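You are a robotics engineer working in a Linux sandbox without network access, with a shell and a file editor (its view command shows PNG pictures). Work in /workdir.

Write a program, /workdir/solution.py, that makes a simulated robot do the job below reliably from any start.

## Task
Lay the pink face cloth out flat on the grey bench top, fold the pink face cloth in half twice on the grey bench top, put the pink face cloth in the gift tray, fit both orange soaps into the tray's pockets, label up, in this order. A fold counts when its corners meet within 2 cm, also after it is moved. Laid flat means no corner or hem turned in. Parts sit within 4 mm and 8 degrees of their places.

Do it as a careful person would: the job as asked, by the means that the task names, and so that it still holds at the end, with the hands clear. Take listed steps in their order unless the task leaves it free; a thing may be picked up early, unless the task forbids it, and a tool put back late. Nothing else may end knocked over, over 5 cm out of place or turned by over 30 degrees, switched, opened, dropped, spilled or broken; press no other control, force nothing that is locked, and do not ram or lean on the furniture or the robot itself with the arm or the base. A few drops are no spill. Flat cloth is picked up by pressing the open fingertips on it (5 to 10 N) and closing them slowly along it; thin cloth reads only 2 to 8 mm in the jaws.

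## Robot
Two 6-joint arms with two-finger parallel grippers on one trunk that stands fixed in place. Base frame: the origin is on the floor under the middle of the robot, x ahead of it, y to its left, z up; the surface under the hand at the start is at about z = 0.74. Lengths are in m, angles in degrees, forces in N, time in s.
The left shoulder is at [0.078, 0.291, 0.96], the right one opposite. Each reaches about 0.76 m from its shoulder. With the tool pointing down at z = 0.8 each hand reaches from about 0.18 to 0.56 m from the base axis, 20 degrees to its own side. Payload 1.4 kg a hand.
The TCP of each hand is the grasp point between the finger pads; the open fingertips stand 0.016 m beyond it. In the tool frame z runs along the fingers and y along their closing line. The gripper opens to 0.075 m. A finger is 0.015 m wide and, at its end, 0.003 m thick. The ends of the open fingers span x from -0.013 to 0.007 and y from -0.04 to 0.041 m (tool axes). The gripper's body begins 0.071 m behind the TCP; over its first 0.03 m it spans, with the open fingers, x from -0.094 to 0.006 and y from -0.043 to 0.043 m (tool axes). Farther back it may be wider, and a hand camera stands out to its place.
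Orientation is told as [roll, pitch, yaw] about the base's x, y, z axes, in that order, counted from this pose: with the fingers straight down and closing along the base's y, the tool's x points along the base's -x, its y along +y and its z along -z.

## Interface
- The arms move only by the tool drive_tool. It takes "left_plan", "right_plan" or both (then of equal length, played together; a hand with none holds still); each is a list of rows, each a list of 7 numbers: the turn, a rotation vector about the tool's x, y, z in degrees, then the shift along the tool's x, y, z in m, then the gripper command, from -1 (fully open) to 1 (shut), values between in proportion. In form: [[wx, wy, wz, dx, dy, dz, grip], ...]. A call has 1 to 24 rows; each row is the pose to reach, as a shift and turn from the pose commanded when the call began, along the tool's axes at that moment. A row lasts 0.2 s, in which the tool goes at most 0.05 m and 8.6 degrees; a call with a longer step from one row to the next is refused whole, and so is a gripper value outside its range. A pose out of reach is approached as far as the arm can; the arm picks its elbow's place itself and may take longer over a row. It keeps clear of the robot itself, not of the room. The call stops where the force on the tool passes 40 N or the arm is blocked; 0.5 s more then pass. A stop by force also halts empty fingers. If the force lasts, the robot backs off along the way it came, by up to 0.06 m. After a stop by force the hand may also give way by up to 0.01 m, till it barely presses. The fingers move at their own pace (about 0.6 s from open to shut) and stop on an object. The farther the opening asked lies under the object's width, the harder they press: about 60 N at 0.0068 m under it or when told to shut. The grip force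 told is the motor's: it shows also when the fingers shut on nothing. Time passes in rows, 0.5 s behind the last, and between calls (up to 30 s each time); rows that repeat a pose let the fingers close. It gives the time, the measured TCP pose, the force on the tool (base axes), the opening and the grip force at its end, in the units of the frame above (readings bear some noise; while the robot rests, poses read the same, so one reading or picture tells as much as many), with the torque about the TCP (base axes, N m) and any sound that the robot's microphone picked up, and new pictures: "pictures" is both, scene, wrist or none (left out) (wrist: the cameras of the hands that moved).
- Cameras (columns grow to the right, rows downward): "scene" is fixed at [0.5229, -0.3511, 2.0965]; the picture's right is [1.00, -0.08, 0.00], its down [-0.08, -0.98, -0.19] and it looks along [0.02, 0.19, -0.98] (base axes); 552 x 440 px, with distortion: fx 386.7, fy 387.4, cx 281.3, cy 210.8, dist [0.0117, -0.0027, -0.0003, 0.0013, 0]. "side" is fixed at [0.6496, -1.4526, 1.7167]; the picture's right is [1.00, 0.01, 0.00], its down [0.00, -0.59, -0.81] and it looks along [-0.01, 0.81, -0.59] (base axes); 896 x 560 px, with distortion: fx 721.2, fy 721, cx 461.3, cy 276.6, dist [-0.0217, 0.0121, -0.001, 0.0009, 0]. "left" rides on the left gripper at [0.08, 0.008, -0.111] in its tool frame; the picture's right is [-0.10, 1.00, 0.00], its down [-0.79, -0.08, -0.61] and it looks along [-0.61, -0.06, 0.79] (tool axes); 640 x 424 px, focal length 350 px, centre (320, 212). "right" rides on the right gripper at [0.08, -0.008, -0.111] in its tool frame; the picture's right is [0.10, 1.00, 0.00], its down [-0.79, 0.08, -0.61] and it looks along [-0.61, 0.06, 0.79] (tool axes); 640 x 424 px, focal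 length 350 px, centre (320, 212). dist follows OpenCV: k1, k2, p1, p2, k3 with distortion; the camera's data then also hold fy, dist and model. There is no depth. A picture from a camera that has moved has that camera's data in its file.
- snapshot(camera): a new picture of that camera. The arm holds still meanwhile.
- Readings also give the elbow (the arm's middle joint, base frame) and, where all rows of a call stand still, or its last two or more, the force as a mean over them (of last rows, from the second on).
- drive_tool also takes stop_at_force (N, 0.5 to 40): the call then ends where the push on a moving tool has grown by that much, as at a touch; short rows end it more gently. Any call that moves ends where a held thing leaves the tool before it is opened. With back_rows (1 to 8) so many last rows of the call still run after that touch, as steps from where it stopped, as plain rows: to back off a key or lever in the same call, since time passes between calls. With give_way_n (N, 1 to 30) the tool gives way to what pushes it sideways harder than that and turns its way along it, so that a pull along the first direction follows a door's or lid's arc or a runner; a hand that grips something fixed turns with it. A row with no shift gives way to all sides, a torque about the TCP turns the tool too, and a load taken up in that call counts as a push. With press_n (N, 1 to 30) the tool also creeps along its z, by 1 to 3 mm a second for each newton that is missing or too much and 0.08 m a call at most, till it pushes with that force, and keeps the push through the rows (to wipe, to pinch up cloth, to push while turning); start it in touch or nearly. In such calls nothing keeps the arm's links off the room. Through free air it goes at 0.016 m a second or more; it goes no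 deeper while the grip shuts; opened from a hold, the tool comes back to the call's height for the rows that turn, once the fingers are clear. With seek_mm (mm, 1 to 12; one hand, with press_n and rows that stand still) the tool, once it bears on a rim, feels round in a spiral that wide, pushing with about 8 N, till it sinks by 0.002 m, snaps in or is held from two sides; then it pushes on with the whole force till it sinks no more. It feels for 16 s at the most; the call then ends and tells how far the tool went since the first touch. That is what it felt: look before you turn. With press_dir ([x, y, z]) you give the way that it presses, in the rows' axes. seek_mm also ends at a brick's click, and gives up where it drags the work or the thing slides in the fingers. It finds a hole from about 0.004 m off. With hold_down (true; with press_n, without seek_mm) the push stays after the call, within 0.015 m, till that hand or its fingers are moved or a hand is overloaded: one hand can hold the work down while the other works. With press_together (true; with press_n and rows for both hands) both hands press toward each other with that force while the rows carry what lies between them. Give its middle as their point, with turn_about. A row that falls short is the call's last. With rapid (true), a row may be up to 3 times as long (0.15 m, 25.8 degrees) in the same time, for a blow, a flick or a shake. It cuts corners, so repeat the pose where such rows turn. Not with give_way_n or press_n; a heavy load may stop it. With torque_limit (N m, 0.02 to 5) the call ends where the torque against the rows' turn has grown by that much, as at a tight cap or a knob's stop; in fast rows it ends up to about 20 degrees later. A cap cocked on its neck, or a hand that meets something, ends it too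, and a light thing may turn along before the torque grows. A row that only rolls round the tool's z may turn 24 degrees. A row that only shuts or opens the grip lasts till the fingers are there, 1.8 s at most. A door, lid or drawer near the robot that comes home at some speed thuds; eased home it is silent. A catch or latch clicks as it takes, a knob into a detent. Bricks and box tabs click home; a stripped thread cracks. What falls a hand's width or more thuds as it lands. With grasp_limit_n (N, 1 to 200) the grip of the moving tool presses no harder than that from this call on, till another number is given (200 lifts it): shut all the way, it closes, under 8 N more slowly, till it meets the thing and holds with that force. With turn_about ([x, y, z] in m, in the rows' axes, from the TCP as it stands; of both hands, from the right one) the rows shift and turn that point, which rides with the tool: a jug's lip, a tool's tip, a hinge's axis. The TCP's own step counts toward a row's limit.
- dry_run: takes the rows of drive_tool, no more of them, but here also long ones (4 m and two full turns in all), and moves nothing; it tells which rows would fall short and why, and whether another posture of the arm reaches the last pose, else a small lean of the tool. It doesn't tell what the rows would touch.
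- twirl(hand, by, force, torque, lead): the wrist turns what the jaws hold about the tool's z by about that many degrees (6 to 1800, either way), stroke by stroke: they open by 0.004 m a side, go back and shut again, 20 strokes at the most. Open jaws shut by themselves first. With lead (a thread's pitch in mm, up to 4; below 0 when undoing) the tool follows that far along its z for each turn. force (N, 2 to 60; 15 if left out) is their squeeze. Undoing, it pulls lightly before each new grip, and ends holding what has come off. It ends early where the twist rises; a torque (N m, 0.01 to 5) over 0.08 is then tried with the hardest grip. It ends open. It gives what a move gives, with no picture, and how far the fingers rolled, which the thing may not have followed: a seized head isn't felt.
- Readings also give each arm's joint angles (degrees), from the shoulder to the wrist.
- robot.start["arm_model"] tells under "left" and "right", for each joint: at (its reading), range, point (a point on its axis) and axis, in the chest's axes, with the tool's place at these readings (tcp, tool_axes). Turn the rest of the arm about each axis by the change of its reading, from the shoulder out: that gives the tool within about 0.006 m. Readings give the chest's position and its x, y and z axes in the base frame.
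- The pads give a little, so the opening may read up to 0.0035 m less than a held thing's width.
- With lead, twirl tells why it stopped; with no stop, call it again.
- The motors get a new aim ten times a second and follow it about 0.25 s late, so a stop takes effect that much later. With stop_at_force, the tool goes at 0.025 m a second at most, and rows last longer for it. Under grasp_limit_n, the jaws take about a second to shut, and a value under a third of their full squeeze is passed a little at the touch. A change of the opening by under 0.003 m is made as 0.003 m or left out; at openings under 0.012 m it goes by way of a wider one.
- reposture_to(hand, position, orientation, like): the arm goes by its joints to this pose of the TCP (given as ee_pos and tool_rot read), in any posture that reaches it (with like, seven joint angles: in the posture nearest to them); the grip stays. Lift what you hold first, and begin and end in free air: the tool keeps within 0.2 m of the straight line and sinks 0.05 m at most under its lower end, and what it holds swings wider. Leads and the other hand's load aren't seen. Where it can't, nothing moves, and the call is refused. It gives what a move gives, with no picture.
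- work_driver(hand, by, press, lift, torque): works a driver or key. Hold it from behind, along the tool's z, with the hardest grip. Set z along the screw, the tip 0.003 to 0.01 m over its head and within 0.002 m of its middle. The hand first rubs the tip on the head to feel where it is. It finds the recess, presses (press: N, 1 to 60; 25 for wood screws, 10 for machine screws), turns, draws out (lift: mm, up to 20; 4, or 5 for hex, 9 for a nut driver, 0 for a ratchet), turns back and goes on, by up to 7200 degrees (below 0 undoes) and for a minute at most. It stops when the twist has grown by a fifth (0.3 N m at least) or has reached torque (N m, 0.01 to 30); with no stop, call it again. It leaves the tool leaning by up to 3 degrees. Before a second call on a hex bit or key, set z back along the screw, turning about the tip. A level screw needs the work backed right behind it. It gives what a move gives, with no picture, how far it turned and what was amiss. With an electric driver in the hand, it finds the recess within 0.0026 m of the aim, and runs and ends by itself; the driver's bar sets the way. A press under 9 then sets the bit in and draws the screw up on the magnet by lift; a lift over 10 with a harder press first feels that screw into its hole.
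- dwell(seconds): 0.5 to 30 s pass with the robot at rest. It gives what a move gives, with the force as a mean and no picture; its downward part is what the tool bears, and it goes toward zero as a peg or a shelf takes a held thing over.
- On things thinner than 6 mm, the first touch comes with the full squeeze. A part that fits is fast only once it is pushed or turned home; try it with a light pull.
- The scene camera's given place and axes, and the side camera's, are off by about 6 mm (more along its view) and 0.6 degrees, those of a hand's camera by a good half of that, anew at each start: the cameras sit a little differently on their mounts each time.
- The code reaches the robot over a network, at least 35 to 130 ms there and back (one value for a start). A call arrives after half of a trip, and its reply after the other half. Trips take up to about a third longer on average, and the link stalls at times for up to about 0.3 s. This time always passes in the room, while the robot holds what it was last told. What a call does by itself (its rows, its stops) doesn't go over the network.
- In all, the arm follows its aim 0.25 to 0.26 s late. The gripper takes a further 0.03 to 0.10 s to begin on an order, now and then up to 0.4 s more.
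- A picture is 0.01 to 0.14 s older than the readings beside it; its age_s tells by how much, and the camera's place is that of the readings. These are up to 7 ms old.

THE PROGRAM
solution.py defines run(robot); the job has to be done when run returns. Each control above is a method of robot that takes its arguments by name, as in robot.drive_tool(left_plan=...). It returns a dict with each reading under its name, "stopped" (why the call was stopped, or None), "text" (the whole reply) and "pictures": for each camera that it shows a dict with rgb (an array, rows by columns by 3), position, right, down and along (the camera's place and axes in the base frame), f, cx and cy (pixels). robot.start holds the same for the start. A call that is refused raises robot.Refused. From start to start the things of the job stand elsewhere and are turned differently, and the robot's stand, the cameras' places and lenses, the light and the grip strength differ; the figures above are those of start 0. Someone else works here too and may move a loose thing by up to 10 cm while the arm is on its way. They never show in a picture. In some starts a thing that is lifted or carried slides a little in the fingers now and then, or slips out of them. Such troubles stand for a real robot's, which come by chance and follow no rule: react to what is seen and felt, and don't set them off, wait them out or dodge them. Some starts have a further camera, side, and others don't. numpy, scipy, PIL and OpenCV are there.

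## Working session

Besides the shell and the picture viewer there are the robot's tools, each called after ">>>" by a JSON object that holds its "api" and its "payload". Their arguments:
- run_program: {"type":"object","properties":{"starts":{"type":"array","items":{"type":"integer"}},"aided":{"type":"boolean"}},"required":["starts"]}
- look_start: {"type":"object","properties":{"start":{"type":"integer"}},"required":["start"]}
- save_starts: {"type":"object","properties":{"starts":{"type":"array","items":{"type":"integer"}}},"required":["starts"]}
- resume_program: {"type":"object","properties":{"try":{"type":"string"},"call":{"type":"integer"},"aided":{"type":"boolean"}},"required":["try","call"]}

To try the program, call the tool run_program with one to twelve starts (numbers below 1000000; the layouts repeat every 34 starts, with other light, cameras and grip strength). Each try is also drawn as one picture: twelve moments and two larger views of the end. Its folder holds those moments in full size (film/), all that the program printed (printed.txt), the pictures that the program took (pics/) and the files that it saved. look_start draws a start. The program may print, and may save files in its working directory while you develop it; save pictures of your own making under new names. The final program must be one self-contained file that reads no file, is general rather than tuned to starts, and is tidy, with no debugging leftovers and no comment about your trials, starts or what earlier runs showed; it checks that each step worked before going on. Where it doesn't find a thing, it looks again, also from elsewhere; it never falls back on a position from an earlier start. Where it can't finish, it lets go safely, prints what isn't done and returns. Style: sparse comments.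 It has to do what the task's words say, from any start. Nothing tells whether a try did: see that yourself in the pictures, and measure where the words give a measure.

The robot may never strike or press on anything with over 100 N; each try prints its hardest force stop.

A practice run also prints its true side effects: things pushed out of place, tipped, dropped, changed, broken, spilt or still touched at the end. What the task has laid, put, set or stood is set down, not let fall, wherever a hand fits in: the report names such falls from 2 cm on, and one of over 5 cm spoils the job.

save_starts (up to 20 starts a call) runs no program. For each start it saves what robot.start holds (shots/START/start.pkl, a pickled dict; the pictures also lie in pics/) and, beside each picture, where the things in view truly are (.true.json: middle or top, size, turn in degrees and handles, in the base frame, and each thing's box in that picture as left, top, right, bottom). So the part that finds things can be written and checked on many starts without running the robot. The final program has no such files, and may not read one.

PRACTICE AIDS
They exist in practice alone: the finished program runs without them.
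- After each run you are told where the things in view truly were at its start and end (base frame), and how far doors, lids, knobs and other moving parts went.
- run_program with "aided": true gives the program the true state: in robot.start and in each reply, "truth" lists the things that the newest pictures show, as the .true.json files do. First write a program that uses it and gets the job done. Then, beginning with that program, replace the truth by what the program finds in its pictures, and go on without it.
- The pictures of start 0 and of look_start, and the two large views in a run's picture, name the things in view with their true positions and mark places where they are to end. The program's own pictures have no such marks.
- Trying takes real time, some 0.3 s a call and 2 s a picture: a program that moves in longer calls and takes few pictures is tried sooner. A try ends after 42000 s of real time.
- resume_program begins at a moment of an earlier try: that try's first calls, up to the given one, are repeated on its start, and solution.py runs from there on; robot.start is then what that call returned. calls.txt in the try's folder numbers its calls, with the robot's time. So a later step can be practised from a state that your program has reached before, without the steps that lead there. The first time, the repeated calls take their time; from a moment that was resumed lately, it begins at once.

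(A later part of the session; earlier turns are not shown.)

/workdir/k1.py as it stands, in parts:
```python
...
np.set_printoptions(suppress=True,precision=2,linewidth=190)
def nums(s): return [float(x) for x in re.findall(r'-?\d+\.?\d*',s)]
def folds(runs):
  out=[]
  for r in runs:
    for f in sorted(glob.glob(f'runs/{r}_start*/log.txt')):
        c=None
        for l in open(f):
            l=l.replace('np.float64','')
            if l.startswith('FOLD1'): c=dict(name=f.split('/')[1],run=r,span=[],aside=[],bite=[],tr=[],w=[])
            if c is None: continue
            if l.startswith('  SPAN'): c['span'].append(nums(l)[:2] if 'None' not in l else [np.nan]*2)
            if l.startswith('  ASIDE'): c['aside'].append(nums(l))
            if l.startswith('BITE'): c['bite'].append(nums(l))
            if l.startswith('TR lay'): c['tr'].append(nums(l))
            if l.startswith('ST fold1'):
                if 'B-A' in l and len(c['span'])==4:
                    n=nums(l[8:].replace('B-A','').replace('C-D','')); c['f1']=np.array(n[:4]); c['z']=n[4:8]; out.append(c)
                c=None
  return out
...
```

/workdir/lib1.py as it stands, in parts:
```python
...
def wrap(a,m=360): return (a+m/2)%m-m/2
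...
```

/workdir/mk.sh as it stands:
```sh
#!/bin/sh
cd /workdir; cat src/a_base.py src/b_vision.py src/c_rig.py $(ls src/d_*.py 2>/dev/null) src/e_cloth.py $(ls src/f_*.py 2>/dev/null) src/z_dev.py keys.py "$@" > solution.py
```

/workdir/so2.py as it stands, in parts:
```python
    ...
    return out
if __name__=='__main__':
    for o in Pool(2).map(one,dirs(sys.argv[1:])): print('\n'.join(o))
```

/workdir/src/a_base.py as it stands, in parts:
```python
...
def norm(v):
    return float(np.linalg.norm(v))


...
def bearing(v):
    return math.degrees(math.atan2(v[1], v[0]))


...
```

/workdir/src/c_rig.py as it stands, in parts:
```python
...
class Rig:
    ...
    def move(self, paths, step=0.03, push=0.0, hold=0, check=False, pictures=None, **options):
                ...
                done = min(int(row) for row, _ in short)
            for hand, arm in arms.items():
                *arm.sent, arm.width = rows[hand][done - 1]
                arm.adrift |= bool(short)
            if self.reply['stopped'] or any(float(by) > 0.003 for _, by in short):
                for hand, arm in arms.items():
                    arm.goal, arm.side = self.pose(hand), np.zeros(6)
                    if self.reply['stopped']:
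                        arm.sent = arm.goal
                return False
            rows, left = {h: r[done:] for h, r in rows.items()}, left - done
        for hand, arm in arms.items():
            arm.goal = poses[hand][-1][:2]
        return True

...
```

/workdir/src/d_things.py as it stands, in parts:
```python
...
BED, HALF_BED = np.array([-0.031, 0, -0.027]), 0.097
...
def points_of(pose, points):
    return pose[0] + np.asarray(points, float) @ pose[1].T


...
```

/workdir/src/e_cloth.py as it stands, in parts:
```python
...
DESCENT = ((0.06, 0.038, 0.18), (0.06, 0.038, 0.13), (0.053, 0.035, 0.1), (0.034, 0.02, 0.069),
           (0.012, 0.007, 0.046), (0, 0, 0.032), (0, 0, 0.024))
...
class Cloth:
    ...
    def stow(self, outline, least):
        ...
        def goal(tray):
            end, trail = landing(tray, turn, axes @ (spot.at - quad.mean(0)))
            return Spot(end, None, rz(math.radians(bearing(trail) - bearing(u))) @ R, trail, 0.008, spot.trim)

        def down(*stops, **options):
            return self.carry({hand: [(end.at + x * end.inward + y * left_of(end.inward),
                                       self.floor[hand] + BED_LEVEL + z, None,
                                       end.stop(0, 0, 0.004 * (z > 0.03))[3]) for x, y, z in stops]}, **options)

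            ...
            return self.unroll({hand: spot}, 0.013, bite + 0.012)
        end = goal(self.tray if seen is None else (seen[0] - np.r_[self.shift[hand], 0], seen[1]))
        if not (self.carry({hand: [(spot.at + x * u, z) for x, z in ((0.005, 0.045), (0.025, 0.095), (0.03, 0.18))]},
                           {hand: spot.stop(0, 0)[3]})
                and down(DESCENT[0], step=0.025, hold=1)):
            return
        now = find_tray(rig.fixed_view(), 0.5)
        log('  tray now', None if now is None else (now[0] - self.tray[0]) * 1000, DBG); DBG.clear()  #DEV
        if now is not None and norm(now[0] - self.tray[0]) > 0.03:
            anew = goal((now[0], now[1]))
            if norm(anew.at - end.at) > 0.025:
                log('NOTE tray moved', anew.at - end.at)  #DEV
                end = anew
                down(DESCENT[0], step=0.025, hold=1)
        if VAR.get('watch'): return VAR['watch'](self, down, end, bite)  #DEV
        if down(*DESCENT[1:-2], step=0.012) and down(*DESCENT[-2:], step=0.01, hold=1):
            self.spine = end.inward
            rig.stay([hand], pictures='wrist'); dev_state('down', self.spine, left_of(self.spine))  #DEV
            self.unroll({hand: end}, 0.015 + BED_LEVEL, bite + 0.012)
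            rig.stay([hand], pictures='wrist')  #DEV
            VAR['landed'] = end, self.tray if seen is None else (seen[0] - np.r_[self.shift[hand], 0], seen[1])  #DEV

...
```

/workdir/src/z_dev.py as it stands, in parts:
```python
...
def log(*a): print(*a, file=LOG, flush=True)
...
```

```bash
cd /workdir && sed -n '/^STOW/,/^SURVEY/p' runs/081_start927/log.txt | cut -c1-200 | grep -v "sight"; for s in 939 937; do echo; sed -n '/^STOW/,/^SURVEY/p' runs/081_start$s/log.txt | cut -c1-170 | grep -v "sight"; done
```

```text
STOW
  plans [(93, 32, 0), (39, 32, 180), (42, 40, 270)]
  tray [ 7.006 -2.369 -4.738] {'rough': 1.46, 'tray': [0.99]}
  touch   t=241 r p=[0.444 0.131 0.763] e=[-3.9 -5.  -0.4] rot=[ 17. -30.   0.] F=[-5. -4. 10.] w=0.072 ff=0.1
  level right -1.7 -2.3
  touch   t=245 r p=[0.446 0.14  0.76 ] e=[-1.3  2.9  4.1] rot=[  7. -32.   6.] F=[-5. -7.  9.] w=0.072 ff=0.1
  gauge r in=-1.1 side=1.0 level=8.8
  LEVEL r layers=4 bench=0.2 step=10.0 trim=0.8
  | ['stopped in row 16 (right hand): the force on the tool passed its limit at 40 N (the readings are from after the stop); the commanded pose is now the measured one']
  pinch   t=250 r p=[0.448 0.155 0.753] e=[  7.2 -13.4   4.1] rot=[ 43. -25. -13.] F=[ -5. -10.  15.] w=0.0108 ff=51.2
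ST held B[-14, -10] C[-19, 0] D[-27, 6] max=28 z [8, 10, 16, 40] A [97, -501] top 44 t=251
  carry   t=254 r p=[0.434 0.198 0.92 ] e=[-2.2  0.5 -7.5] rot=[ 41. -23. -11.] F=[ 1. -1. -4.] w=0.0104 ff=51.8
  carry   t=257 r p=[ 0.582 -0.058  0.925] e=[ -7.   -0.4 -10.6] rot=[ 41. -27. -76.] F=[-8. -6. -2.] w=0.0102 ff=50.7
  tray now [ 0.804  0.062 -0.553] {'rough': 0.73, 'tray': (0.73, 0.5684231116561179)}
  carry   t=261 r p=[ 0.551 -0.115  0.792] e=[-14.2  -6.1  -9.8] rot=[ 41. -27. -76.] F=[2. 2. 1.] w=0.0102 ff=51.3
  carry   t=263 r p=[ 0.555 -0.121  0.784] e=[-5.9 -0.7  3.1] rot=[ 33. -29. -73.] F=[-6. -5.  2.] w=0.01 ff=50.3
ST down B[-13, -11] C[-16, -4] D[-21, 0] max=21 z [28, 33, 42, 69] A [406, -430] top 73 t=264
  carry   t=266 r p=[ 0.532 -0.138  0.784] e=[-5.2 -2.2  5.3] rot=[  6. -33. -60.] F=[-7. -4.  1.] w=0.0662 ff=0.1
  carry   t=268 r p=[ 0.533 -0.136  0.835] e=[-4.9 -0.9  9.4] rot=[  6. -33. -60.] F=[-0. -1. -4.] w=0.0664 ff=0.0
LOOK t=274/531 area=0.26 angles=[90, 112, 98, 93] open=0.26 top=0.787 oc=[[0.545, -0.169, 0.777], [0.545, -0.178, 0.774], [0.553, -0.173, 0.757], [0.547, -0.164, 0.748]]
ST stow B[0, -11] C[-9, -11] D[-4, -3] max=14 z [8, 17, 34, 37] A [373, -433] top 47 t=274
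BED along -92.0 59.0 across -103.0 50.0 area 0.261 overhang 0.005 tray [ 0.527 -0.064]
SURVEY 273.5 [ 0.527 -0.064  0.773] -146 [array([ 0.292, -0.094,  0.754]), array([ 0.274, -0.17 ,  0.754])] {'rough': 1.13, 'tray': (1.13, 0.8502889269516104), 'soaps': [0.5, 0.32, 0.05]}

STOW
  plans [(5, 4, 180), (62, 4, 270)]
  tray [7.621 0.674 2.071] {'rough': 1.44, 'tray': [1.0]}
  touch   t=199 r p=[0.428 0.039 0.765] e=[-1.2 -4.   2.2] rot=[ 15.  -4. -12.] F=[-1.  0.  8.] w=0.0718 ff=0.2
  level right 1.1 -2.1
  touch   t=203 r p=[0.431 0.045 0.763] e=[1.5 0.  5.1] rot=[  6.  -4. -12.] F=[3. 2. 9.] w=0.0718 ff=0.0
  gauge r in=-5.9 side=-1.7 level=12.7
NOTE again
  touch   t=208 r p=[0.43  0.049 0.764] e=[ 0.9 -0.9  5.4] rot=[  6.  -4. -11.] F=[-4. -4.  8.] w=0.0718 ff=0.0
  gauge r in=-1.8 side=-1.3 level=13.0
  LEVEL r layers=4 bench=0.4 step=11.0 trim=1.6
  pinch   t=213 r p=[0.444 0.073 0.757] e=[ 8.8 -2.1  6.1] rot=[ 42.  -4. -14.] F=[-6. -6. 13.] w=0.0104 ff=54.9
ST held B[-6, -7] C[-13, -10] D[-14, -6] max=17 z [9, 13, 24, 35] A [173, -441] top 44 t=215
  carry   t=217 r p=[0.44  0.102 0.927] e=[-0.  -2.1 -2.4] rot=[ 41.  -3. -13.] F=[-0. -2. -4.] w=0.0098 ff=51.3
  carry   t=221 r p=[ 0.53  -0.269  0.942] e=[ 1.  -3.9  0.4] rot=[ 41.  -4. -21.] F=[-12.   4.  -2.] w=0.0097 ff=50.1
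  tray now [-18.294  39.013   0.168] {'rough': 0.84, 'tray': (0.84, 0.5480258473459155)}
NOTE tray moved [-0.093 -0.002]
  carry   t=225 r p=[ 0.513 -0.302  0.944] e=[-3.4  2.7  2.4] rot=[  41.   -4. -109.] F=[ 8. -0. -1.] w=0.0091 ff=47.4
  carry   t=229 r p=[ 0.456 -0.318  0.802] e=[-5.6  0.4 -6.2] rot=[  40.   -4. -110.] F=[0. 2. 4.] w=0.0091 ff=47.1
  carry   t=230 r p=[ 0.453 -0.324  0.79 ] e=[ 3.2 -1.5  2.4] rot=[  33.   -4. -110.] F=[-4.  1.  1.] w=0.0091 ff=47.1
ST down B[-5, -10] C[-11, -10] D[-12, -12] max=17 z [35, 42, 54, 65] A [536, -176] top 73 t=231
  carry   t=234 r p=[ 0.429 -0.316  0.787] e=[ 4.6 -2.4  1.2] rot=[   9.   -4. -110.] F=[-4.  1. -0.] w=0.0655 ff=0.1
  carry   t=235 r p=[ 0.424 -0.315  0.836] e=[-0.7 -1.3  3.7] rot=[   9.   -4. -110.] F=[-0.  1. -4.] w=0.0656 ff=0.0
LOOK t=239/484 area=0.23 angles=[102, 101, 112, 95] open=0.25 top=0.791 oc=[[0.424, -0.349, 0.765], [0.417, -0.318, 0.751], [0.408, -0.327, 0.751], [0.409, -0.34, 0.757]]
ST stow B[-6, -11] C[-1, -23] D[16, -27] max=32 z [11, 11, 17, 25] A [496, -170] top 51 t=239
BED along -85.0 63.0 across -88.0 62.0 area 0.231 overhang -0.009 tray [ 0.49  -0.308]
SURVEY 239.4 [ 0.49  -0.308  0.768] -108 [array([ 0.23 , -0.206,  0.754]), array([ 0.232, -0.284,  0.754])] {'rough': 1.15, 'tray': (1.15, 0.8676491531418677), 'soaps': [

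STOW
  plans [(14, 12, 0), (69, 12, 90)]
  tray [ 8.108 -2.806 -2.861] {'rough': 1.41, 'tray': [0.99]}
  touch   t=272 r p=[0.463 0.031 0.767] e=[ 0.6 -2.8  0.5] rot=[ 15. -11.   0.] F=[-1. -0.  8.] w=0.0715 ff=0.0
  level right -0.7 0.2
  touch   t=276 r p=[0.461 0.037 0.765] e=[-1.   1.6  5.3] rot=[  6. -12.   3.] F=[1. 0. 9.] w=0.0715 ff=0.2
  gauge r in=0.9 side=0.8 level=11.6
  LEVEL r layers=4 bench=2.7 step=10.6 trim=1.3
  pinch   t=281 r p=[0.466 0.061 0.761] e=[ 7.2 -2.1  7.5] rot=[42. -9. -5.] F=[-6. -7. 15.] w=0.0103 ff=51.1
ST held B[-3, 2] C[-8, 5] D[-29, 16] max=33 z [11, 15, 18, 44] A [40, -505] top 47 t=282
  carry   t=285 r p=[0.461 0.092 0.93 ] e=[ 4.2 -1.1 -2.2] rot=[ 42. -10.  -5.] F=[-0. -1. -4.] w=0.0094 ff=46.4
  carry   t=288 r p=[ 0.506 -0.26   0.938] e=[ 3.  -4.2 -4.5] rot=[ 41. -10. -27.] F=[-9.  3. -1.] w=0.0094 ff=46.0
  tray now [-0.034  0.461  0.484] {'rough': 1.11, 'tray': (1.11, 0.7910154815647182)}
  carry   t=293 r p=[ 0.516 -0.313  0.805] e=[ 0.9 -1.7 -3.6] rot=[ 41. -10. -28.] F=[-8.  4.  1.] w=0.0094 ff=45.9
  carry   t=294 r p=[ 0.521 -0.32   0.791] e=[2.5 3.  2.6] rot=[ 33. -11. -25.] F=[-2.  1. -4.] w=0.0092 ff=45.7
ST down B[4, -1] C[0, 1] D[-16, 10] max=23 z [25, 36, 42, 72] A [-122, -624] top 72 t=295
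  carry   t=298 r p=[ 0.511 -0.349  0.788] e=[ 1.3 -1.2  2.3] rot=[  8. -12. -22.] F=[-2.  1. -3.] w=0.066 ff=0.1
  carry   t=299 r p=[ 0.513 -0.35   0.834] e=[ 3.2 -1.9  1.4] rot=[  8. -12. -22.] F=[-1.  0. -2.] w=0.066 ff=0.1
LOOK t=304/551 area=0.27 angles=[99, 107, 98, 93] open=0.25 top=0.78 oc=[[0.544, -0.335, 0.754], [0.532, -0.363, 0.749], [0.53, -0.366, 0.754], [0.525, -0.366, 0.771]]
ST stow B[-30, 2] C[-34, 2] D[-36, 7] max=36 z [14, 9, 14, 31] A [-127, -626] top 40 t=304
BED along -87.0 66.0 across -88.0 49.0 area 0.269 overhang -0.008 tray [ 0.486 -0.254]
SURVEY 303.7 [ 0.486 -0.254  0.774] 71 [array([ 0.29 , -0.134,  0.754]), array([ 0.276, -0.21 ,  0.754])] {'rough': 1.06, 'tray': (1.06, 0.8714330151120079), 'soaps': [0.
```

```bash
cd /workdir && python3 - <<'E'
s=open('src/c_rig.py').read()
a="""                        arm.sent = arm.goal
                return False"""
assert a in s
s=s.replace(a,"""                        arm.sent, arm.adrift = arm.goal, True
                return False""")
open('src/c_rig.py','w').write(s)
s=open('src/e_cloth.py').read()
i=s.index("        if now is not None and norm(now[0] - self.tray[0]) > 0.03:"); j=s.index("        if VAR.get('watch')")
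s=s[:i]+'''        if now is not None and norm(points_of(now, BED) - points_of(self.tray, BED)) > 0.022:
            log('NOTE tray moved', now[0] - self.tray[0])  #DEV
            # With the hand over it, the tray's square bed may be seen a quarter turn off.
            swung = bearing(now[1][:, 0]) - bearing(self.tray[1][:, 0])
            turn += wrap(swung, 90) - swung
            end = goal(now)
            down(DESCENT[0], step=0.025, hold=1)
'''+s[j:]
open('src/e_cloth.py','w').write(s)
E
cat > r2.py <<'E'
import re,glob,sys,numpy as np
np.set_printoptions(precision=2,suppress=True,linewidth=170)
nums=lambda s:[float(x) for x in re.findall(r'-?\d+\.?\d*',s.replace('np.float64',''))]
R=[]
for f in sorted(glob.glob('runs/0[6-9]*_start*/log.txt')):
    run=int(f[5:8])
    if run<62: continue
    t=open(f).read()
    if 'FOLD2' not in t or 'ST fold1' not in t: continue
    head,seg=t.split('STOW')[0].rsplit('FOLD2',1)
    f1=re.findall(r'ST fold1 B-A(.*?) z',head); tr=re.findall(r'TR lay (.*)',seg); st=re.findall(r'ST (?:prepat[l2]|fold2) (B\[.*?) z',seg); dr=re.findall(r'DRIFT (.*)',seg); asd=re.findall(r'ASIDE 0 \[(.*?)\]',seg)
    if len(tr)!=3 or not st or not dr or not f1: continue
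    T=np.array([nums(x) for x in tr]); s=nums(st[0])
    if s[6]>36: continue
    R.append(dict(run=run,name=f[5:17],f1=nums(f1[-1].replace('C-D','')),T=T,s=s,drift=float(dr[0]),aside=[float(a) for a in asd],thin='thin' in head[head.rfind('FOLD1'):]))
print(len(R))
runs=sorted({r['run'] for r in R}); Z=np.array([[r['run']==k for k in runs] for r in R],float)
def fit(name,y,*X,demean=True):
    A=np.c_[np.array(X).T,Z if demean else np.ones(len(y))] if X else Z; c=np.linalg.lstsq(A,y,rcond=None)[0]; e=y-A@c
    print(name.ljust(40),'rms',round(np.sqrt((e**2).sum()/(len(y)-A.shape[1])),2),c[:len(X)]); return e
S=np.array([r['s'] for r in R]); T=np.array([r['T'] for r in R]); F=np.array([r['f1'] for r in R])
tip,C,D,B,A=T[:,:,0:3],T[:,:,3:6],T[:,:,6:9],T[:,:,14:17],T[:,:,17:20]
drift=np.array([r['drift'] for r in R]); aside=np.array([r['aside'] for r in R])
if __name__=='__main__':
  y=(S[:,5]+S[:,3]-S[:,1])/2
  fit('mid across',y); fit('D across',S[:,5]); fit('D across | f1',S[:,5],F[:,0],F[:,2]); fit('mid| f1',y,F[:,0],F[:,2])
  for k in range(3):
    mid=(C[:,k,0]+D[:,k,0]-A[:,k,0]-B[:,k,0])/2
    fit(f'mid | true mid {k}',y,mid,demean=False)
    fit(f'mid | true max {k}',y,np.maximum(C[:,k,0],D[:,k,0])-np.maximum(A[:,k,0],B[:,k,0]),demean=False)
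  fit('mid | aside drift',y,*aside.T,drift)
  fit('mid | A moved',y,A[:,2,0]-A[:,0,0])
  y=(S[:,4]+S[:,2]-S[:,0])/2
  fit('mid along',y)
  for k in range(3): fit(f'mid along | true {k}',y,C[:,k,1]-B[:,k,1],D[:,k,1]-B[:,k,1],A[:,k,1]-B[:,k,1],demean=False)
  print('thin',[(r['name'],r['s'][4:7]) for r in R if r['thin']])
E
python3 r2.py
```

```text
106
mid across                               rms 4.16 []
D across                                 rms 5.73 []
D across | f1                            rms 5.01 [-0.51  0.25]
mid| f1                                  rms 4.2 [-0.05 -0.02]
mid | true mid 0                         rms 3.59 [-0.45]
mid | true max 0                         rms 4.01 [-0.26]
mid | true mid 1                         rms 3.51 [-0.53]
mid | true max 1                         rms 4.03 [-0.28]
mid | true mid 2                         rms 3.39 [-0.59]
mid | true max 2                         rms 3.98 [-0.31]
mid | aside drift                        rms 4.18 [ 0.02  0.14 -0.2  -0.17]
mid | A moved                            rms 4.16 [-1.41]
mid along                                rms 3.52 []
mid along | true 0                       rms 3.25 [ 0.1  -0.11 -0.27]
mid along | true 1                       rms 3.06 [ 0.19 -0.01 -0.32]
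mid along | true 2                       rms 3.12 [ 0.19 -0.03 -0.28]
thin [('063_start694', [6.0, 9.0, 18.0]), ('063_start704', [2.0, 12.0, 12.0]), ('068_start713', [7.0, 14.0, 22.0]), ('074_start756', [10.0, -5.0, 15.0]), ('080_start877', [6.0, 2.0, 17.0]), ('081_start937', [-9.0, 15.0, 19.0]), ('081_start942', [0.0, 25.0, 25.0])]
```

```bash
cd /workdir; ls src; wc -l src/*.py; cat mk.sh; cat src/x31.py
```

```text
a_base.py
b_vision.py
c_rig.py
d_things.py
e_cloth.py
f_soap.py
g_run.py
x10.py
x11.py
x12.py
x13.py
x14.py
x15.py
x16.py
x17.py
x18.py
x19.py
x20.py
x21.py
x22.py
x23.py
x24.py
x25.py
x26.py
x27.py
x28.py
x29.py
x30.py
x31.py
x32.py
x33.py
x34.py
x35.py
x36.py
x37.py
x38.py
x39.py
x40.py
x41.py
x42.py
x43.py
x43d.py
x44.py
x45.py
x46.py
x47.py
x48.py
x50.py
x9.py
z_dev.py
   204 src/a_base.py
   268 src/b_vision.py
   256 src/c_rig.py
   198 src/d_things.py
   763 src/e_cloth.py
   202 src/f_soap.py
    17 src/g_run.py
    21 src/x10.py
     6 src/x11.py
    38 src/x12.py
    30 src/x13.py
    16 src/x14.py
    34 src/x15.py
    30 src/x16.py
     7 src/x17.py
    14 src/x18.py
    35 src/x19.py
    50 src/x20.py
    33 src/x21.py
    39 src/x22.py
    55 src/x23.py
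    22 src/x24.py
    54 src/x25.py
    67 src/x26.py
    56 src/x27.py
    20 src/x28.py
    20 src/x29.py
   105 src/x30.py
     7 src/x31.py
    10 src/x32.py
     8 src/x33.py
    63 src/x34.py
    46 src/x35.py
    15 src/x36.py
     6 src/x37.py
    14 src/x38.py
    32 src/x39.py
    49 src/x40.py
    39 src/x41.py
    63 src/x42.py
    46 src/x43.py
     3 src/x43d.py
    25 src/x44.py
    19 src/x45.py
    11 src/x46.py
    28 src/x47.py
    20 src/x48.py
    15 src/x50.py
    21 src/x9.py
   114 src/z_dev.py
  3314 total
#!/bin/sh
cd /workdir; cat src/a_base.py src/b_vision.py src/c_rig.py $(ls src/d_*.py 2>/dev/null) src/e_cloth.py $(ls src/f_*.py 2>/dev/null) src/z_dev.py keys.py "$@" > solution.py
real_run=run
def run(robot):
    dev_reply(robot.start); VAR['cap']=CAP
    try: real_run(robot)
    except Exception: log('  | EXC',traceback.format_exc()[-600:])
    log('END',NOW[0],dev_misfit())
CAP=600
```

```bash
cd /workdir; cat src/e_cloth.py | head -420
```

```text
# ---------------------------------------------------------------- the cloth

# The height of the cloth's silhouette by its layers; 3 stands for a heap.
EDGE = {1: 0.003, 2: 0.013, 3: 0.009, 4: 0.02}
BED_LEVEL = TRAY[2] + BED[2]
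# The packet hangs by its open corner, so it is drawn down along its diagonal: (to the spine, to its left, up).
DESCENT = ((0.06, 0.038, 0.18), (0.06, 0.038, 0.13), (0.053, 0.035, 0.1), (0.034, 0.02, 0.069),
           (0.012, 0.007, 0.046), (0, 0, 0.032), (0, 0, 0.024))


class Spot:
    """A pinch at `at`, steered by the outline's point `mark`.

    At an edge, one finger pins the cloth there while the other sweeps the edge `inward` against it;
    the hand leans as it closes, so that the sweeping finger stays `step` below the pinning one.
    """

    def __init__(self, at, mark, R, inward=None, step=0.0, trim=0.0):
        self.at, self.mark, self.R, self.inward, self.step, self.trim = at, mark, R, inward, step, trim

    def pads(self, pose, width):
        """The ends of the pinning and of the sweeping finger."""
        p, R = pose
        half = width / 2 * R[:, 1] * np.sign(R[:2, 1] @ self.inward)
        return tips(p, R) + half, tips(p, R) - half

    def stop(self, width, height, rock=0.0):
        """The fingertips' middle at an opening, with the lower one at a height, and the orientation."""
        if self.inward is None:
            return self.at, height, width, self.R
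        lean = self.trim + math.asin(min((self.step + rock) / max(width, 0.016), 0.64))
        R = turn_of(-lean * np.r_[left_of(self.inward), 0]) @ self.R
        back = width / 2 * R[:2, 1] * np.sign(R[:2, 1] @ self.inward)
        return self.at - back, height + width / 2 * abs(R[2, 1]), width, R


def pair_of_grasps(places, options, room):
    """The cheapest orientations for both hands that keep them apart: (cost, orientations), or None."""
    left, right = (options[h][:50] for h in HANDS)
    for cost, *turns in sorted(((a[0] + b[0], a[1], b[1]) for a in left for b in right), key=lambda p: p[0]):
        if gap_between(*[(over(places[h], 0, R), R) for h, R in zip(HANDS, turns)]) > room:
            return cost, dict(zip(HANDS, turns))
    return None


def swing_of(point, centre, to):
    """How far the cloth turns, like a trailer, when it is dragged by a point, and how much it may buckle."""
    angle = wrap(bearing(centre - point) - bearing(point - to))
    left = math.atan(math.tan(math.radians(angle / 2)) * math.exp(-norm(to - point) / 0.25))
    return 2 * math.degrees(left) - angle, max(abs(angle) - 65, 0)


def landing(tray, turn, off):
    """Where a pinch, `off` the packet's middle, ends on the tray's bed, and the way to the packet's spine."""
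    trail = heading(bearing(tray[1][:, 0]) + turn)
    return points_of(tray, BED)[:2] + (off[0] - 0.002) * trail + (off[1] - 0.008) * left_of(trail), trail


def levelled(pose, pivot):
    """A pose that a hand camera saw, rid of the hand's own unknown lean about a point."""
    Q = turn_of(np.cross(pose[1][:, 2], UP))
    return pivot + Q @ (pose[0] - pivot), Q @ pose[1]


class Cloth:
    def __init__(self, rig):
        self.rig = rig
        self.shift = {h: np.zeros(2) for h in HANDS}
        # How much too high each hand reads its height: roughly, and on top of that at the last exact pinch.
        self.lift, self.floor = dict.fromkeys(HANDS, 0.0), dict.fromkeys(HANDS, 0.0)
        self.sighted = set()
        self.tried, self.doubled = [], []
        self.tray = None
        self.near = np.array([0.31, 0.15])
        self.ahead = np.array([1.0, 0.0])
        self.spine = left_of(self.ahead)

    def place(self, x, y):
        """A point of the work area, counted from the middle of its near side."""
        return self.near + x * self.ahead + y * left_of(self.ahead)

    def look(self):
        """The cloth's outline, with the hands out of the way; also keeps the work area clear of the tray."""
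        self.tray = self.rig.search(find_tray, 'the tray')
        outline = self.rig.search(find_cloth, 'the cloth')
        edge = points_of(self.tray, CUBE * TRAY)[:, 1].max()
        if edge > 0.24:
            raise Failed('the tray takes up the part of the bench that both hands reach')
        self.near[1] = np.clip(edge + 0.2, 0.15, 0.26)
        dev_outline(outline)  #DEV
        return outline

    def sight(self, hand, points, mark, radius=0.035, search=0.04, z=0.003):
        """Update where this hand finds what an outline shows; returns the change, or None."""
        change = match_outline(self.rig.hand_view(hand), points + self.shift[hand], mark + self.shift[hand],
                               radius, search if hand in self.sighted else 0.07, z + self.lift[hand])
        log('  sight', hand, None if change is None else (change * 1000).round(), (self.shift[hand] * 1000).round(), DBG.pop('match', ''))  #DEV
        if change is not None:
            self.shift[hand] = self.shift[hand] + change
            self.sighted.add(hand)
            for other in set(HANDS) - self.sighted:
                self.shift[other] = 0.7 * self.shift[hand]
        return change

    def paths(self, ways, turns=None):
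        """Poses that take the fingertips through stops (xy, height, opening, orientation), the wrists leaning apart."""
        paths = {h: [] for h in ways}
        for stops in zip(*ways.values()):
            axis = np.r_[left_of(unit(stops[0][0] - stops[-1][0])), 0]
            for tilt in np.radians(np.arange(0, 25, 2)):
                poses = [leaning(h, stop[0] + self.shift[h], stop[1] + self.lift[h],
                                 turn_of(SIGN[h] * tilt * axis) @ (stop[3] if len(stop) > 3 else turns[h]))
                         for h, stop in zip(ways, stops)]
                if len(poses) < 2 or gap_between(*poses) > 0.028:
                    break
            for hand, pose, stop in zip(ways, poses, stops):
                paths[hand].append((*pose, stop[2] if len(stop) > 2 else None))
        return paths

    def hover(self, shape, spots, width, layers, radius=0.035):
        """Bring the open fingers over the spots as the hands' own cameras see them."""
        rig, height = self.rig, 0.014 + 0.005 * layers

        def above(z):
            return self.paths({h: [s.stop(width, z)] for h, s in spots.items()})

        high = {h: path[0][:2] for h, path in above(height + 0.055).items()}
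        if not rig.travel(high, width, then=above(height + 0.022), hold=1, pictures='wrist'):
            return False
        for look in range(3):
            changes = [self.sight(h, shape, s.mark, radius, z=EDGE[layers]) for h, s in spots.items()]
            if any(c is None for c in changes):
                self.shift, self.sighted = {h: np.zeros(2) for h in HANDS}, set()
                return False
            if look and max(map(norm, changes)) < 0.008:
                break
            if not rig.move(above(height), step=0.012, hold=1, check=True):
                return False
            rig.settle(list(spots), 0.003, 2)
            rig.stay(list(spots), pictures='wrist')
        return True

    def gauge(self, hand, shape, spot, layers):
        """Note the point of the cloth on which the inner finger has come down; returns how far it is off."""
        p, R = self.rig.pose(hand)
        pad = spot.pads((p, R), self.rig.width(hand))[0]
        level = pad[2] + min(0.007 * R[2, 0], -0.013 * R[2, 0]) - BENCH - self.lift[hand]
        self.floor[hand] = level - 0.0015 * layers
        change = self.sight(hand, shape, spot.mark, 0.022, 0.02, level + EDGE[layers] - EDGE[1])
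        if change is not None and layers > 1:
            # The finger's dent bends the edges ahead, so only the nearest one is trusted.
            self.shift[hand] = self.shift[hand] - change + (change @ spot.inward) * spot.inward
        off, spot.at = pad[:2] - self.shift[hand] - spot.at, pad[:2] - self.shift[hand]
        log(f'  gauge {hand[0]} in={off @ spot.inward * 1000:.1f} side={off @ left_of(spot.inward) * 1000:.1f} level={level * 1000:.1f}')  #DEV
        return off

    def is_level(self, hands, width):
        """Learn at what height the fingertips meet the bench; True if that is about where they were meant to."""
        errors = {}
        for hand in hands:
            p, R = self.rig.pose(hand)
            errors[hand] = tips(p, R)[2] - width / 2 * abs(R[2, 1]) - BENCH - self.lift[hand] - 0.0025
            self.lift[hand] = np.clip(self.lift[hand] + errors[hand], -0.02, 0.025)
            log('  level' if abs(errors[hand]) < 0.007 else 'NOTE level', hand, round(1000 * errors[hand], 1), round(1000 * self.lift[hand], 1))  #DEV
        return max(map(abs, errors.values())) < 0.007

    def pinch(self, shape, spots, width, layers=1, exact=False, push=6.0, level=0.0):
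        """Pinch the cloth at the spots; False if it is not there or not caught."""
        rig = self.rig

        def close(hands, widths, lift=0.0, rock=0.0, **options):
            paths = self.paths({h: [s.stop(w, level + lift + 0.001, rock) for w in widths] for h, s in spots.items()})
            return rig.move({h: paths[h] for h in hands}, **options)

        def touch(start, rock, **options):
            close(spots, [width], start + 0.003, rock, step=0.008)
            close(spots, [width], 0.0, rock, step=0.003, push=4.0, hold=2, **options)
            dev_show(rig, list(spots), 'touch')  #DEV

        def heights(finger):
            return {h: s.pads(rig.pose(h), width)[finger][2] for h, s in spots.items()}

        for tries in range(3):
            if not self.hover(shape, spots, width, layers):
                return False
            if layers == 3:
                break
            touch(0.003, 0.007 * exact)
            if tries == 2 or self.is_level(spots, width):
                break
            rig.rise(spots, 0.06)
        if exact:
            bench, clear = heights(1), 0.01 + 0.005 * layers
            for tries in range(3):
                shifts, wanted = dict(self.shift), {h: s.at for h, s in spots.items()}
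                close(spots, [width], clear, -0.005, step=0.012)
                touch(0.003 * layers, -0.005, pictures='wrist')
                cloth = heights(0)
                offs = {h: self.gauge(h, shape, s, layers) for h, s in spots.items()}
                if tries == 2 or all(abs(offs[h] @ s.inward) < 0.005 and norm(offs[h]) < 0.01 for h, s in spots.items()):
                    break
                log('NOTE again')  #DEV
                close(spots, [width], clear, -0.005, step=0.012)
                for hand, spot in spots.items():
                    spot.at, self.shift[hand] = wanted[hand], shifts[hand] - 0.8 * offs[hand]
            bias = 0.001 if layers < 4 else -0.003
            if layers == 4: bias = VAR.get('bias', bias)  #DEV
            for hand, spot in spots.items():
                spot.trim = np.clip(cloth[hand] - bench[hand] - spot.step - bias, -0.005, 0.005) / width
                log(f'  LEVEL {hand[0]} layers={layers} bench={(bench[hand] - BENCH) * 1000:.1f} step={(cloth[hand] - bench[hand]) * 1000:.1f} trim={math.degrees(spot.trim):.1f}')  #DEV
        elif layers == 3 and not close(spots, [width], step=0.008):
            return False
        # Small changes of the opening get lost, so the last one is large.
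        widths = [*np.linspace(width, 0.013, math.ceil((width - 0.013) / 0.0045) + 1), 0.0012 * exact]
        if not close(spots, widths, push=push, hold=3):
            close(spots, [0], push=push, hold=2)
        dev_show(rig, list(spots), 'pinch')  #DEV
        slack = [h for h in spots if rig.squeeze(h) < 5]
        if slack:
            close(slack, [0.008, 0], push=push, hold=3)
            dev_show(rig, slack, 'regrip')  #DEV
        return all(rig.width(h) > 0.001 for h in spots)

    def carry(self, ways, turns=None, step=0.02, **options):
        """Take the fingertips through their stops; False if the cloth is lost on the way."""
        done = self.rig.move(self.paths(ways, turns), step=step, check=True, **options)
        dev_show(self.rig, list(ways), 'carry')  #DEV
        return done and all(self.rig.width(h) > 0.0008 for h in ways)

    def let_go(self):
        """Bring whatever is held down to the bench, open and lift off."""
        rig, width = self.rig, 0.045
        paths = {}
        for hand in HANDS:
            p, R = rig.arms[hand].goal
            if tips(p, R)[2] > BENCH + 0.045 and 0.0008 < rig.width(hand) < 0.025:
                paths[hand] = [(*leaning(hand, tips(p, R)[:2], 0.04, R), None)]
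        if paths:
            rig.move(paths)
        poses = {h: rig.arms[h].goal for h in HANDS if rig.arms[h].width < 0.025}
        if poses:
            rig.move({h: [(p + f * width / 2 * abs(R[2, 1]) * UP, R, f * width) for f in (0.3, 0.65, 1)]
                      for h, (p, R) in poses.items()}, hold=1)
        rig.rise(HANDS, 0.1)

    def attempt(self, step, *details):
        """Make a step, let go whatever comes of it, and look again."""
        if NOW[0] > VAR['cap']: raise TimeoutError  #DEV
        try:
            step(*details)
        except (Failed, self.rig.robot.Refused) as why:
            print(f'A step was cut short: {why}')
            log('NOTE cut short', why)  #DEV
        self.let_go()
        return self.look()

    # Spreading

    def staleness(self, xy):
        return sum(norm(xy - old) < 0.03 for old in self.tried[-10:] + 4 * self.doubled)

    def hems(self, outline):
        """Pairs of corners that may be the ends of one hem: (doubt, corner, next corner), the likeliest first."""
        corners = [c for c in outline.corners if sum(norm(c.xy - old) < 0.045 for old in self.doubled) < 2]
        found = []
        for i, a in enumerate(corners):
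            for b in (corners[(i + k) % len(corners)] for k in (1, 2, 3)[:len(corners) - 1]):
                length = norm(b.xy - a.xy)
                doubt = (abs(length - CLOTH) + outline.bulge(a, b)
                         + 0.002 * (max(a.angle - 100, 0) + max(b.angle - 100, 0)))
                if doubt < 0.065 and length < CLOTH + 0.02:
                    found.append((1000 * doubt + 5 * (self.staleness(a.xy) + self.staleness(b.xy)), a, b))
        return sorted(found, key=lambda f: f[0])

    def lay_stop(self, hand, x, z):
        return self.place(0.025 + x, SIGN[hand] * (CLOTH / 2 - 0.018)), z

    def hem_holds(self, a, b):
        """Ways for both hands to take a hem by its ends: (cost, spots, orientations at the end)."""
        inward = left_of(unit(b.xy - a.xy))
        for pair, by_edge in itertools.product(((a, b), (b, a)), (True, False)):
            ends, side = dict(zip(HANDS, pair)), unit(pair[0].xy - pair[1].xy)
            square = wrap(bearing(left_of(self.ahead)) - bearing(side))
            if abs(square) > 92:
                continue
            if by_edge:
                places = {h: c.xy - SIGN[h] * 0.018 * side + 0.012 * inward for h, c in ends.items()}
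                options = {h: grasps(h, places[h] + self.shift[h], along(inward, 7), 20) for h in HANDS}
            else:
                places = {h: c.xy + 0.02 * c.inward for h, c in ends.items()}
                options = {h: grasps(h, places[h] + self.shift[h], across(c.inward), 40) for h, c in ends.items()}
            for hand in HANDS:
                xy, z = self.lay_stop(hand, 0, 0)
                finals = [tool(yaw_of(R) + square, 12) for _, R in options[hand]]
                options[hand] = [o for o, R in zip(options[hand], finals)
                                 if abs(wrap(yaw_of(R) - bearing(xy - base_of(hand)[:2]))) < 106]
            found = pair_of_grasps(places, options, 0.025)
            if found:
                cost, turns = found
                spots = {h: Spot(places[h] + 0.016 * inward, c.xy, turns[h], inward) if by_edge
                         else Spot(places[h], c.xy, turns[h]) for h, c in ends.items()}
                cost = (0.2 * cost + 0.1 * abs(square) + 0.5 * max(abs(square) - 68, 0)
                        + (0 if by_edge else 15 + 20 * (pair[0] is b)))
                yield cost, spots, {h: tool(yaw_of(turns[h]) + square, 12) for h in HANDS}

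    def hang_and_lay(self, outline, spots, turns):
        """Lift a hem till the cloth hangs free, then draw it down flat toward the robot."""
        log('LAY', 'corner' if spots['left'].inward is None else 'edge', *[s.mark.round(2) for s in spots.values()])  #DEV

        def ways(*stops):
            return {h: [self.lay_stop(h, share * x, z) for x, z in stops] for h in HANDS}

        share = 1.0
        while share > 0.75 and max(norm(way[0][0] + self.shift[h] - base_of(h)[:2])
                                   for h, way in ways((0.34, 0)).items()) > 0.73:
            share -= 0.02

        self.tried += [s.mark for s in spots.values()]
        if not (self.pinch(outline.points, spots, 0.044)
                and self.carry({h: [(s.at, 0.04)] for h, s in spots.items()}, {h: s.R for h, s in spots.items()})):
            return
        # A thick hold may be a crease and not a corner: it is used only when met for the second time.
        doubled = [h for h in spots if self.rig.width(h) > 0.0056]
        if doubled and not self.doubled:
            log('NOTE doubled')  #DEV
            self.doubled = [spots[h].mark for h in doubled]
            return
        self.doubled = 2 * [self.place(0, SIGN[h] * CLOTH / 2) for h in doubled]
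        if self.carry(ways((0.15, 0.2), (0.26, 0.31), (0.34, 0.295)), turns, 0.03, hold=3):
            self.carry(ways((0.34, 0.275), (0.34, 0.275), (0.25, 0.24), (0.16, 0.165), (0.095, 0.09), (0.06, 0.055),
                            (0.035, 0.032), (0.015, 0.017), (0, 0.008)), turns, 0.12, rapid=True)

    def drags_to_bring(self, outline, a, b):
        """Drags by either end of a hem, costed by how well it then lies for both hands."""
        drags = []
        for corner, other, sign in ((a, b, 1), (b, a, -1)):
            for x in np.arange(0.0, 0.26, 0.03):
                for y in np.arange(-0.13, 0.2, 0.03):
                    to = self.place(x, y)
                    swing, buckle = swing_of(corner.xy, outline.centre, to)
                    if buckle < 20 and norm(to - corner.xy) > 0.05:
                        end = to + rz(math.radians(swing))[:2, :2] @ (other.xy - corner.xy)
                        cost = (norm(to - self.place(0.04, 0.13 * sign)) ** 2
                                + norm(end - self.place(0.04, -0.13 * sign)) ** 2
                                + 20 * min((end - self.near) @ self.ahead + 0.03, 0) ** 2)
                        drags.append((cost + 0.01 * self.staleness(corner.xy) + 0.001 * buckle, corner, to))
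        return drags

    def drags_to_open(self, outline):
        """Long outward drags, by the corners that look most like the cloth's own."""
        drags, care = [], 4.0 if outline.area > 0.7 * CLOTH ** 2 else 1.5
        for corner in outline.corners:
            for x, y, cost in ((-0.03, 0.12, 0), (-0.03, 0.04, 3), (0, -0.12, 15), (0.24, 0.17, 45), (0.2, -0.1, 55)):
                to = self.place(x, y)
                way = to - corner.xy
                if norm(way) > 0.08:
                    cost += (2 * max(corner.angle - 100, 0) + 15 * self.staleness(corner.xy)
                             + 20 * unit(way) @ corner.inward + 250 * (corner.xy - outline.centre) @ self.ahead
                             + 200 * max(0.23 - norm(way), 0) + care * swing_of(corner.xy, outline.centre, to)[1])
                    drags.append((cost, corner, to))
        return drags

    def within_reach(self, drags):
        """For each corner its cheapest drag that a hand can make: (hand, spot, where to)."""
        options, done = {}, set()
        for _, corner, to in sorted(drags, key=lambda d: d[0]):
            at = corner.xy + 0.02 * corner.inward
            if corner not in options:
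                options[corner] = [(*o, h) for h in HANDS
                                   for o in grasps(h, at + self.shift[h], across(corner.inward), 60)[:1]]
            usable = [o for o in options[corner] if norm(to - base_of(o[2])[:2]) < 0.62]
            if usable and corner not in done:
                done.add(corner)
                _, R, hand = min(usable, key=lambda o: o[0])
                yield hand, Spot(at, corner.xy, R), to

    def drag(self, outline, hand, spot, to):
        self.tried.append(spot.mark)
        log('PULL', hand, spot.mark, to)  #DEV
        if self.pinch(outline.points, {hand: spot}, 0.044, 3):
            way, azimuth = to - spot.mark, bearing(to - base_of(hand)[:2])
            yaw = wrap(yaw_of(spot.R) - azimuth) + swing_of(spot.mark, outline.centre, to)[0]
            if self.carry({hand: [(spot.at + 0.15 * way, 0.04)]}, {hand: spot.R}, 0.03):
                self.doubled = []
                self.carry({hand: [(spot.at + 0.9 * way, 0.025), (spot.at + way, 0.007)]},
                           {hand: tool(azimuth + np.clip(yaw, -95, 95))}, 0.03)

    def shake_out(self, outline):
        """Lift the cloth by one point till it hangs free, and draw it down over the work area."""
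        holds = []
        for corner, depth in itertools.product(outline.corners, (0.025, 0.045, 0.07)):
            at = corner.xy + depth * corner.inward
            inside, outside = -self.overhang(at), (abs(self.in_tray(at)) - TRAY[:2]).max()
            for hand in HANDS if max(inside, outside) > 0.033 else ():
                holds += [(cost + 600 * depth + 25 * self.staleness(corner.xy), hand, Spot(at, corner.xy, R), inside > 0)
                          for cost, R in grasps(hand, at + self.shift[hand], across(corner.inward), 60)[:1]]
        if not holds:
            raise Failed('no hand can pinch the cloth')
        _, hand, spot, on_bed = min(holds, key=lambda h: h[0])
        log('SHAKE', hand, spot.at, on_bed)  #DEV
        self.tried.append(spot.mark)
        self.doubled = []
        base, near = base_of(hand)[:2], self.place(0, 0.05 * SIGN[hand] - 0.03)
        far = near + 0.22 * self.ahead
        far = base + min(norm(far - base), 0.62) * unit(far - base)
        turn = {hand: tool(bearing(far - base))}
        if (self.pinch(outline.points, {hand: spot}, 0.044, 3, level=BED_LEVEL * on_bed)
                and self.carry({hand: [(spot.at, 0.1)]}, {hand: spot.R})
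                and self.carry({hand: [(spot.at, 0.33), (far, 0.4)]}, turn, 0.035, hold=4)):
            self.carry({hand: [(far, 0.3), ((far + near) / 2, 0.1), (near, 0.025), (near, 0.007)]}, turn, 0.035)

    def moves(self, outline, stuck):
        """The moves that may spread the cloth further, the best first."""
        hems = self.hems(outline) if outline.area > 0.56 * CLOTH ** 2 else []
        holds = [(doubt + cost, *hold) for doubt, *hem in hems[:4] for cost, *hold in self.hem_holds(*hem)]
        log('  holds', [round(h[0]) for h in holds], [round(h[0]) for h in hems])  #DEV
        for cost, *hold in sorted(holds, key=lambda h: h[0])[:3]:
            if cost < hems[0][0] + 55 + 20 * stuck:
                yield self.hang_and_lay, *hold
```

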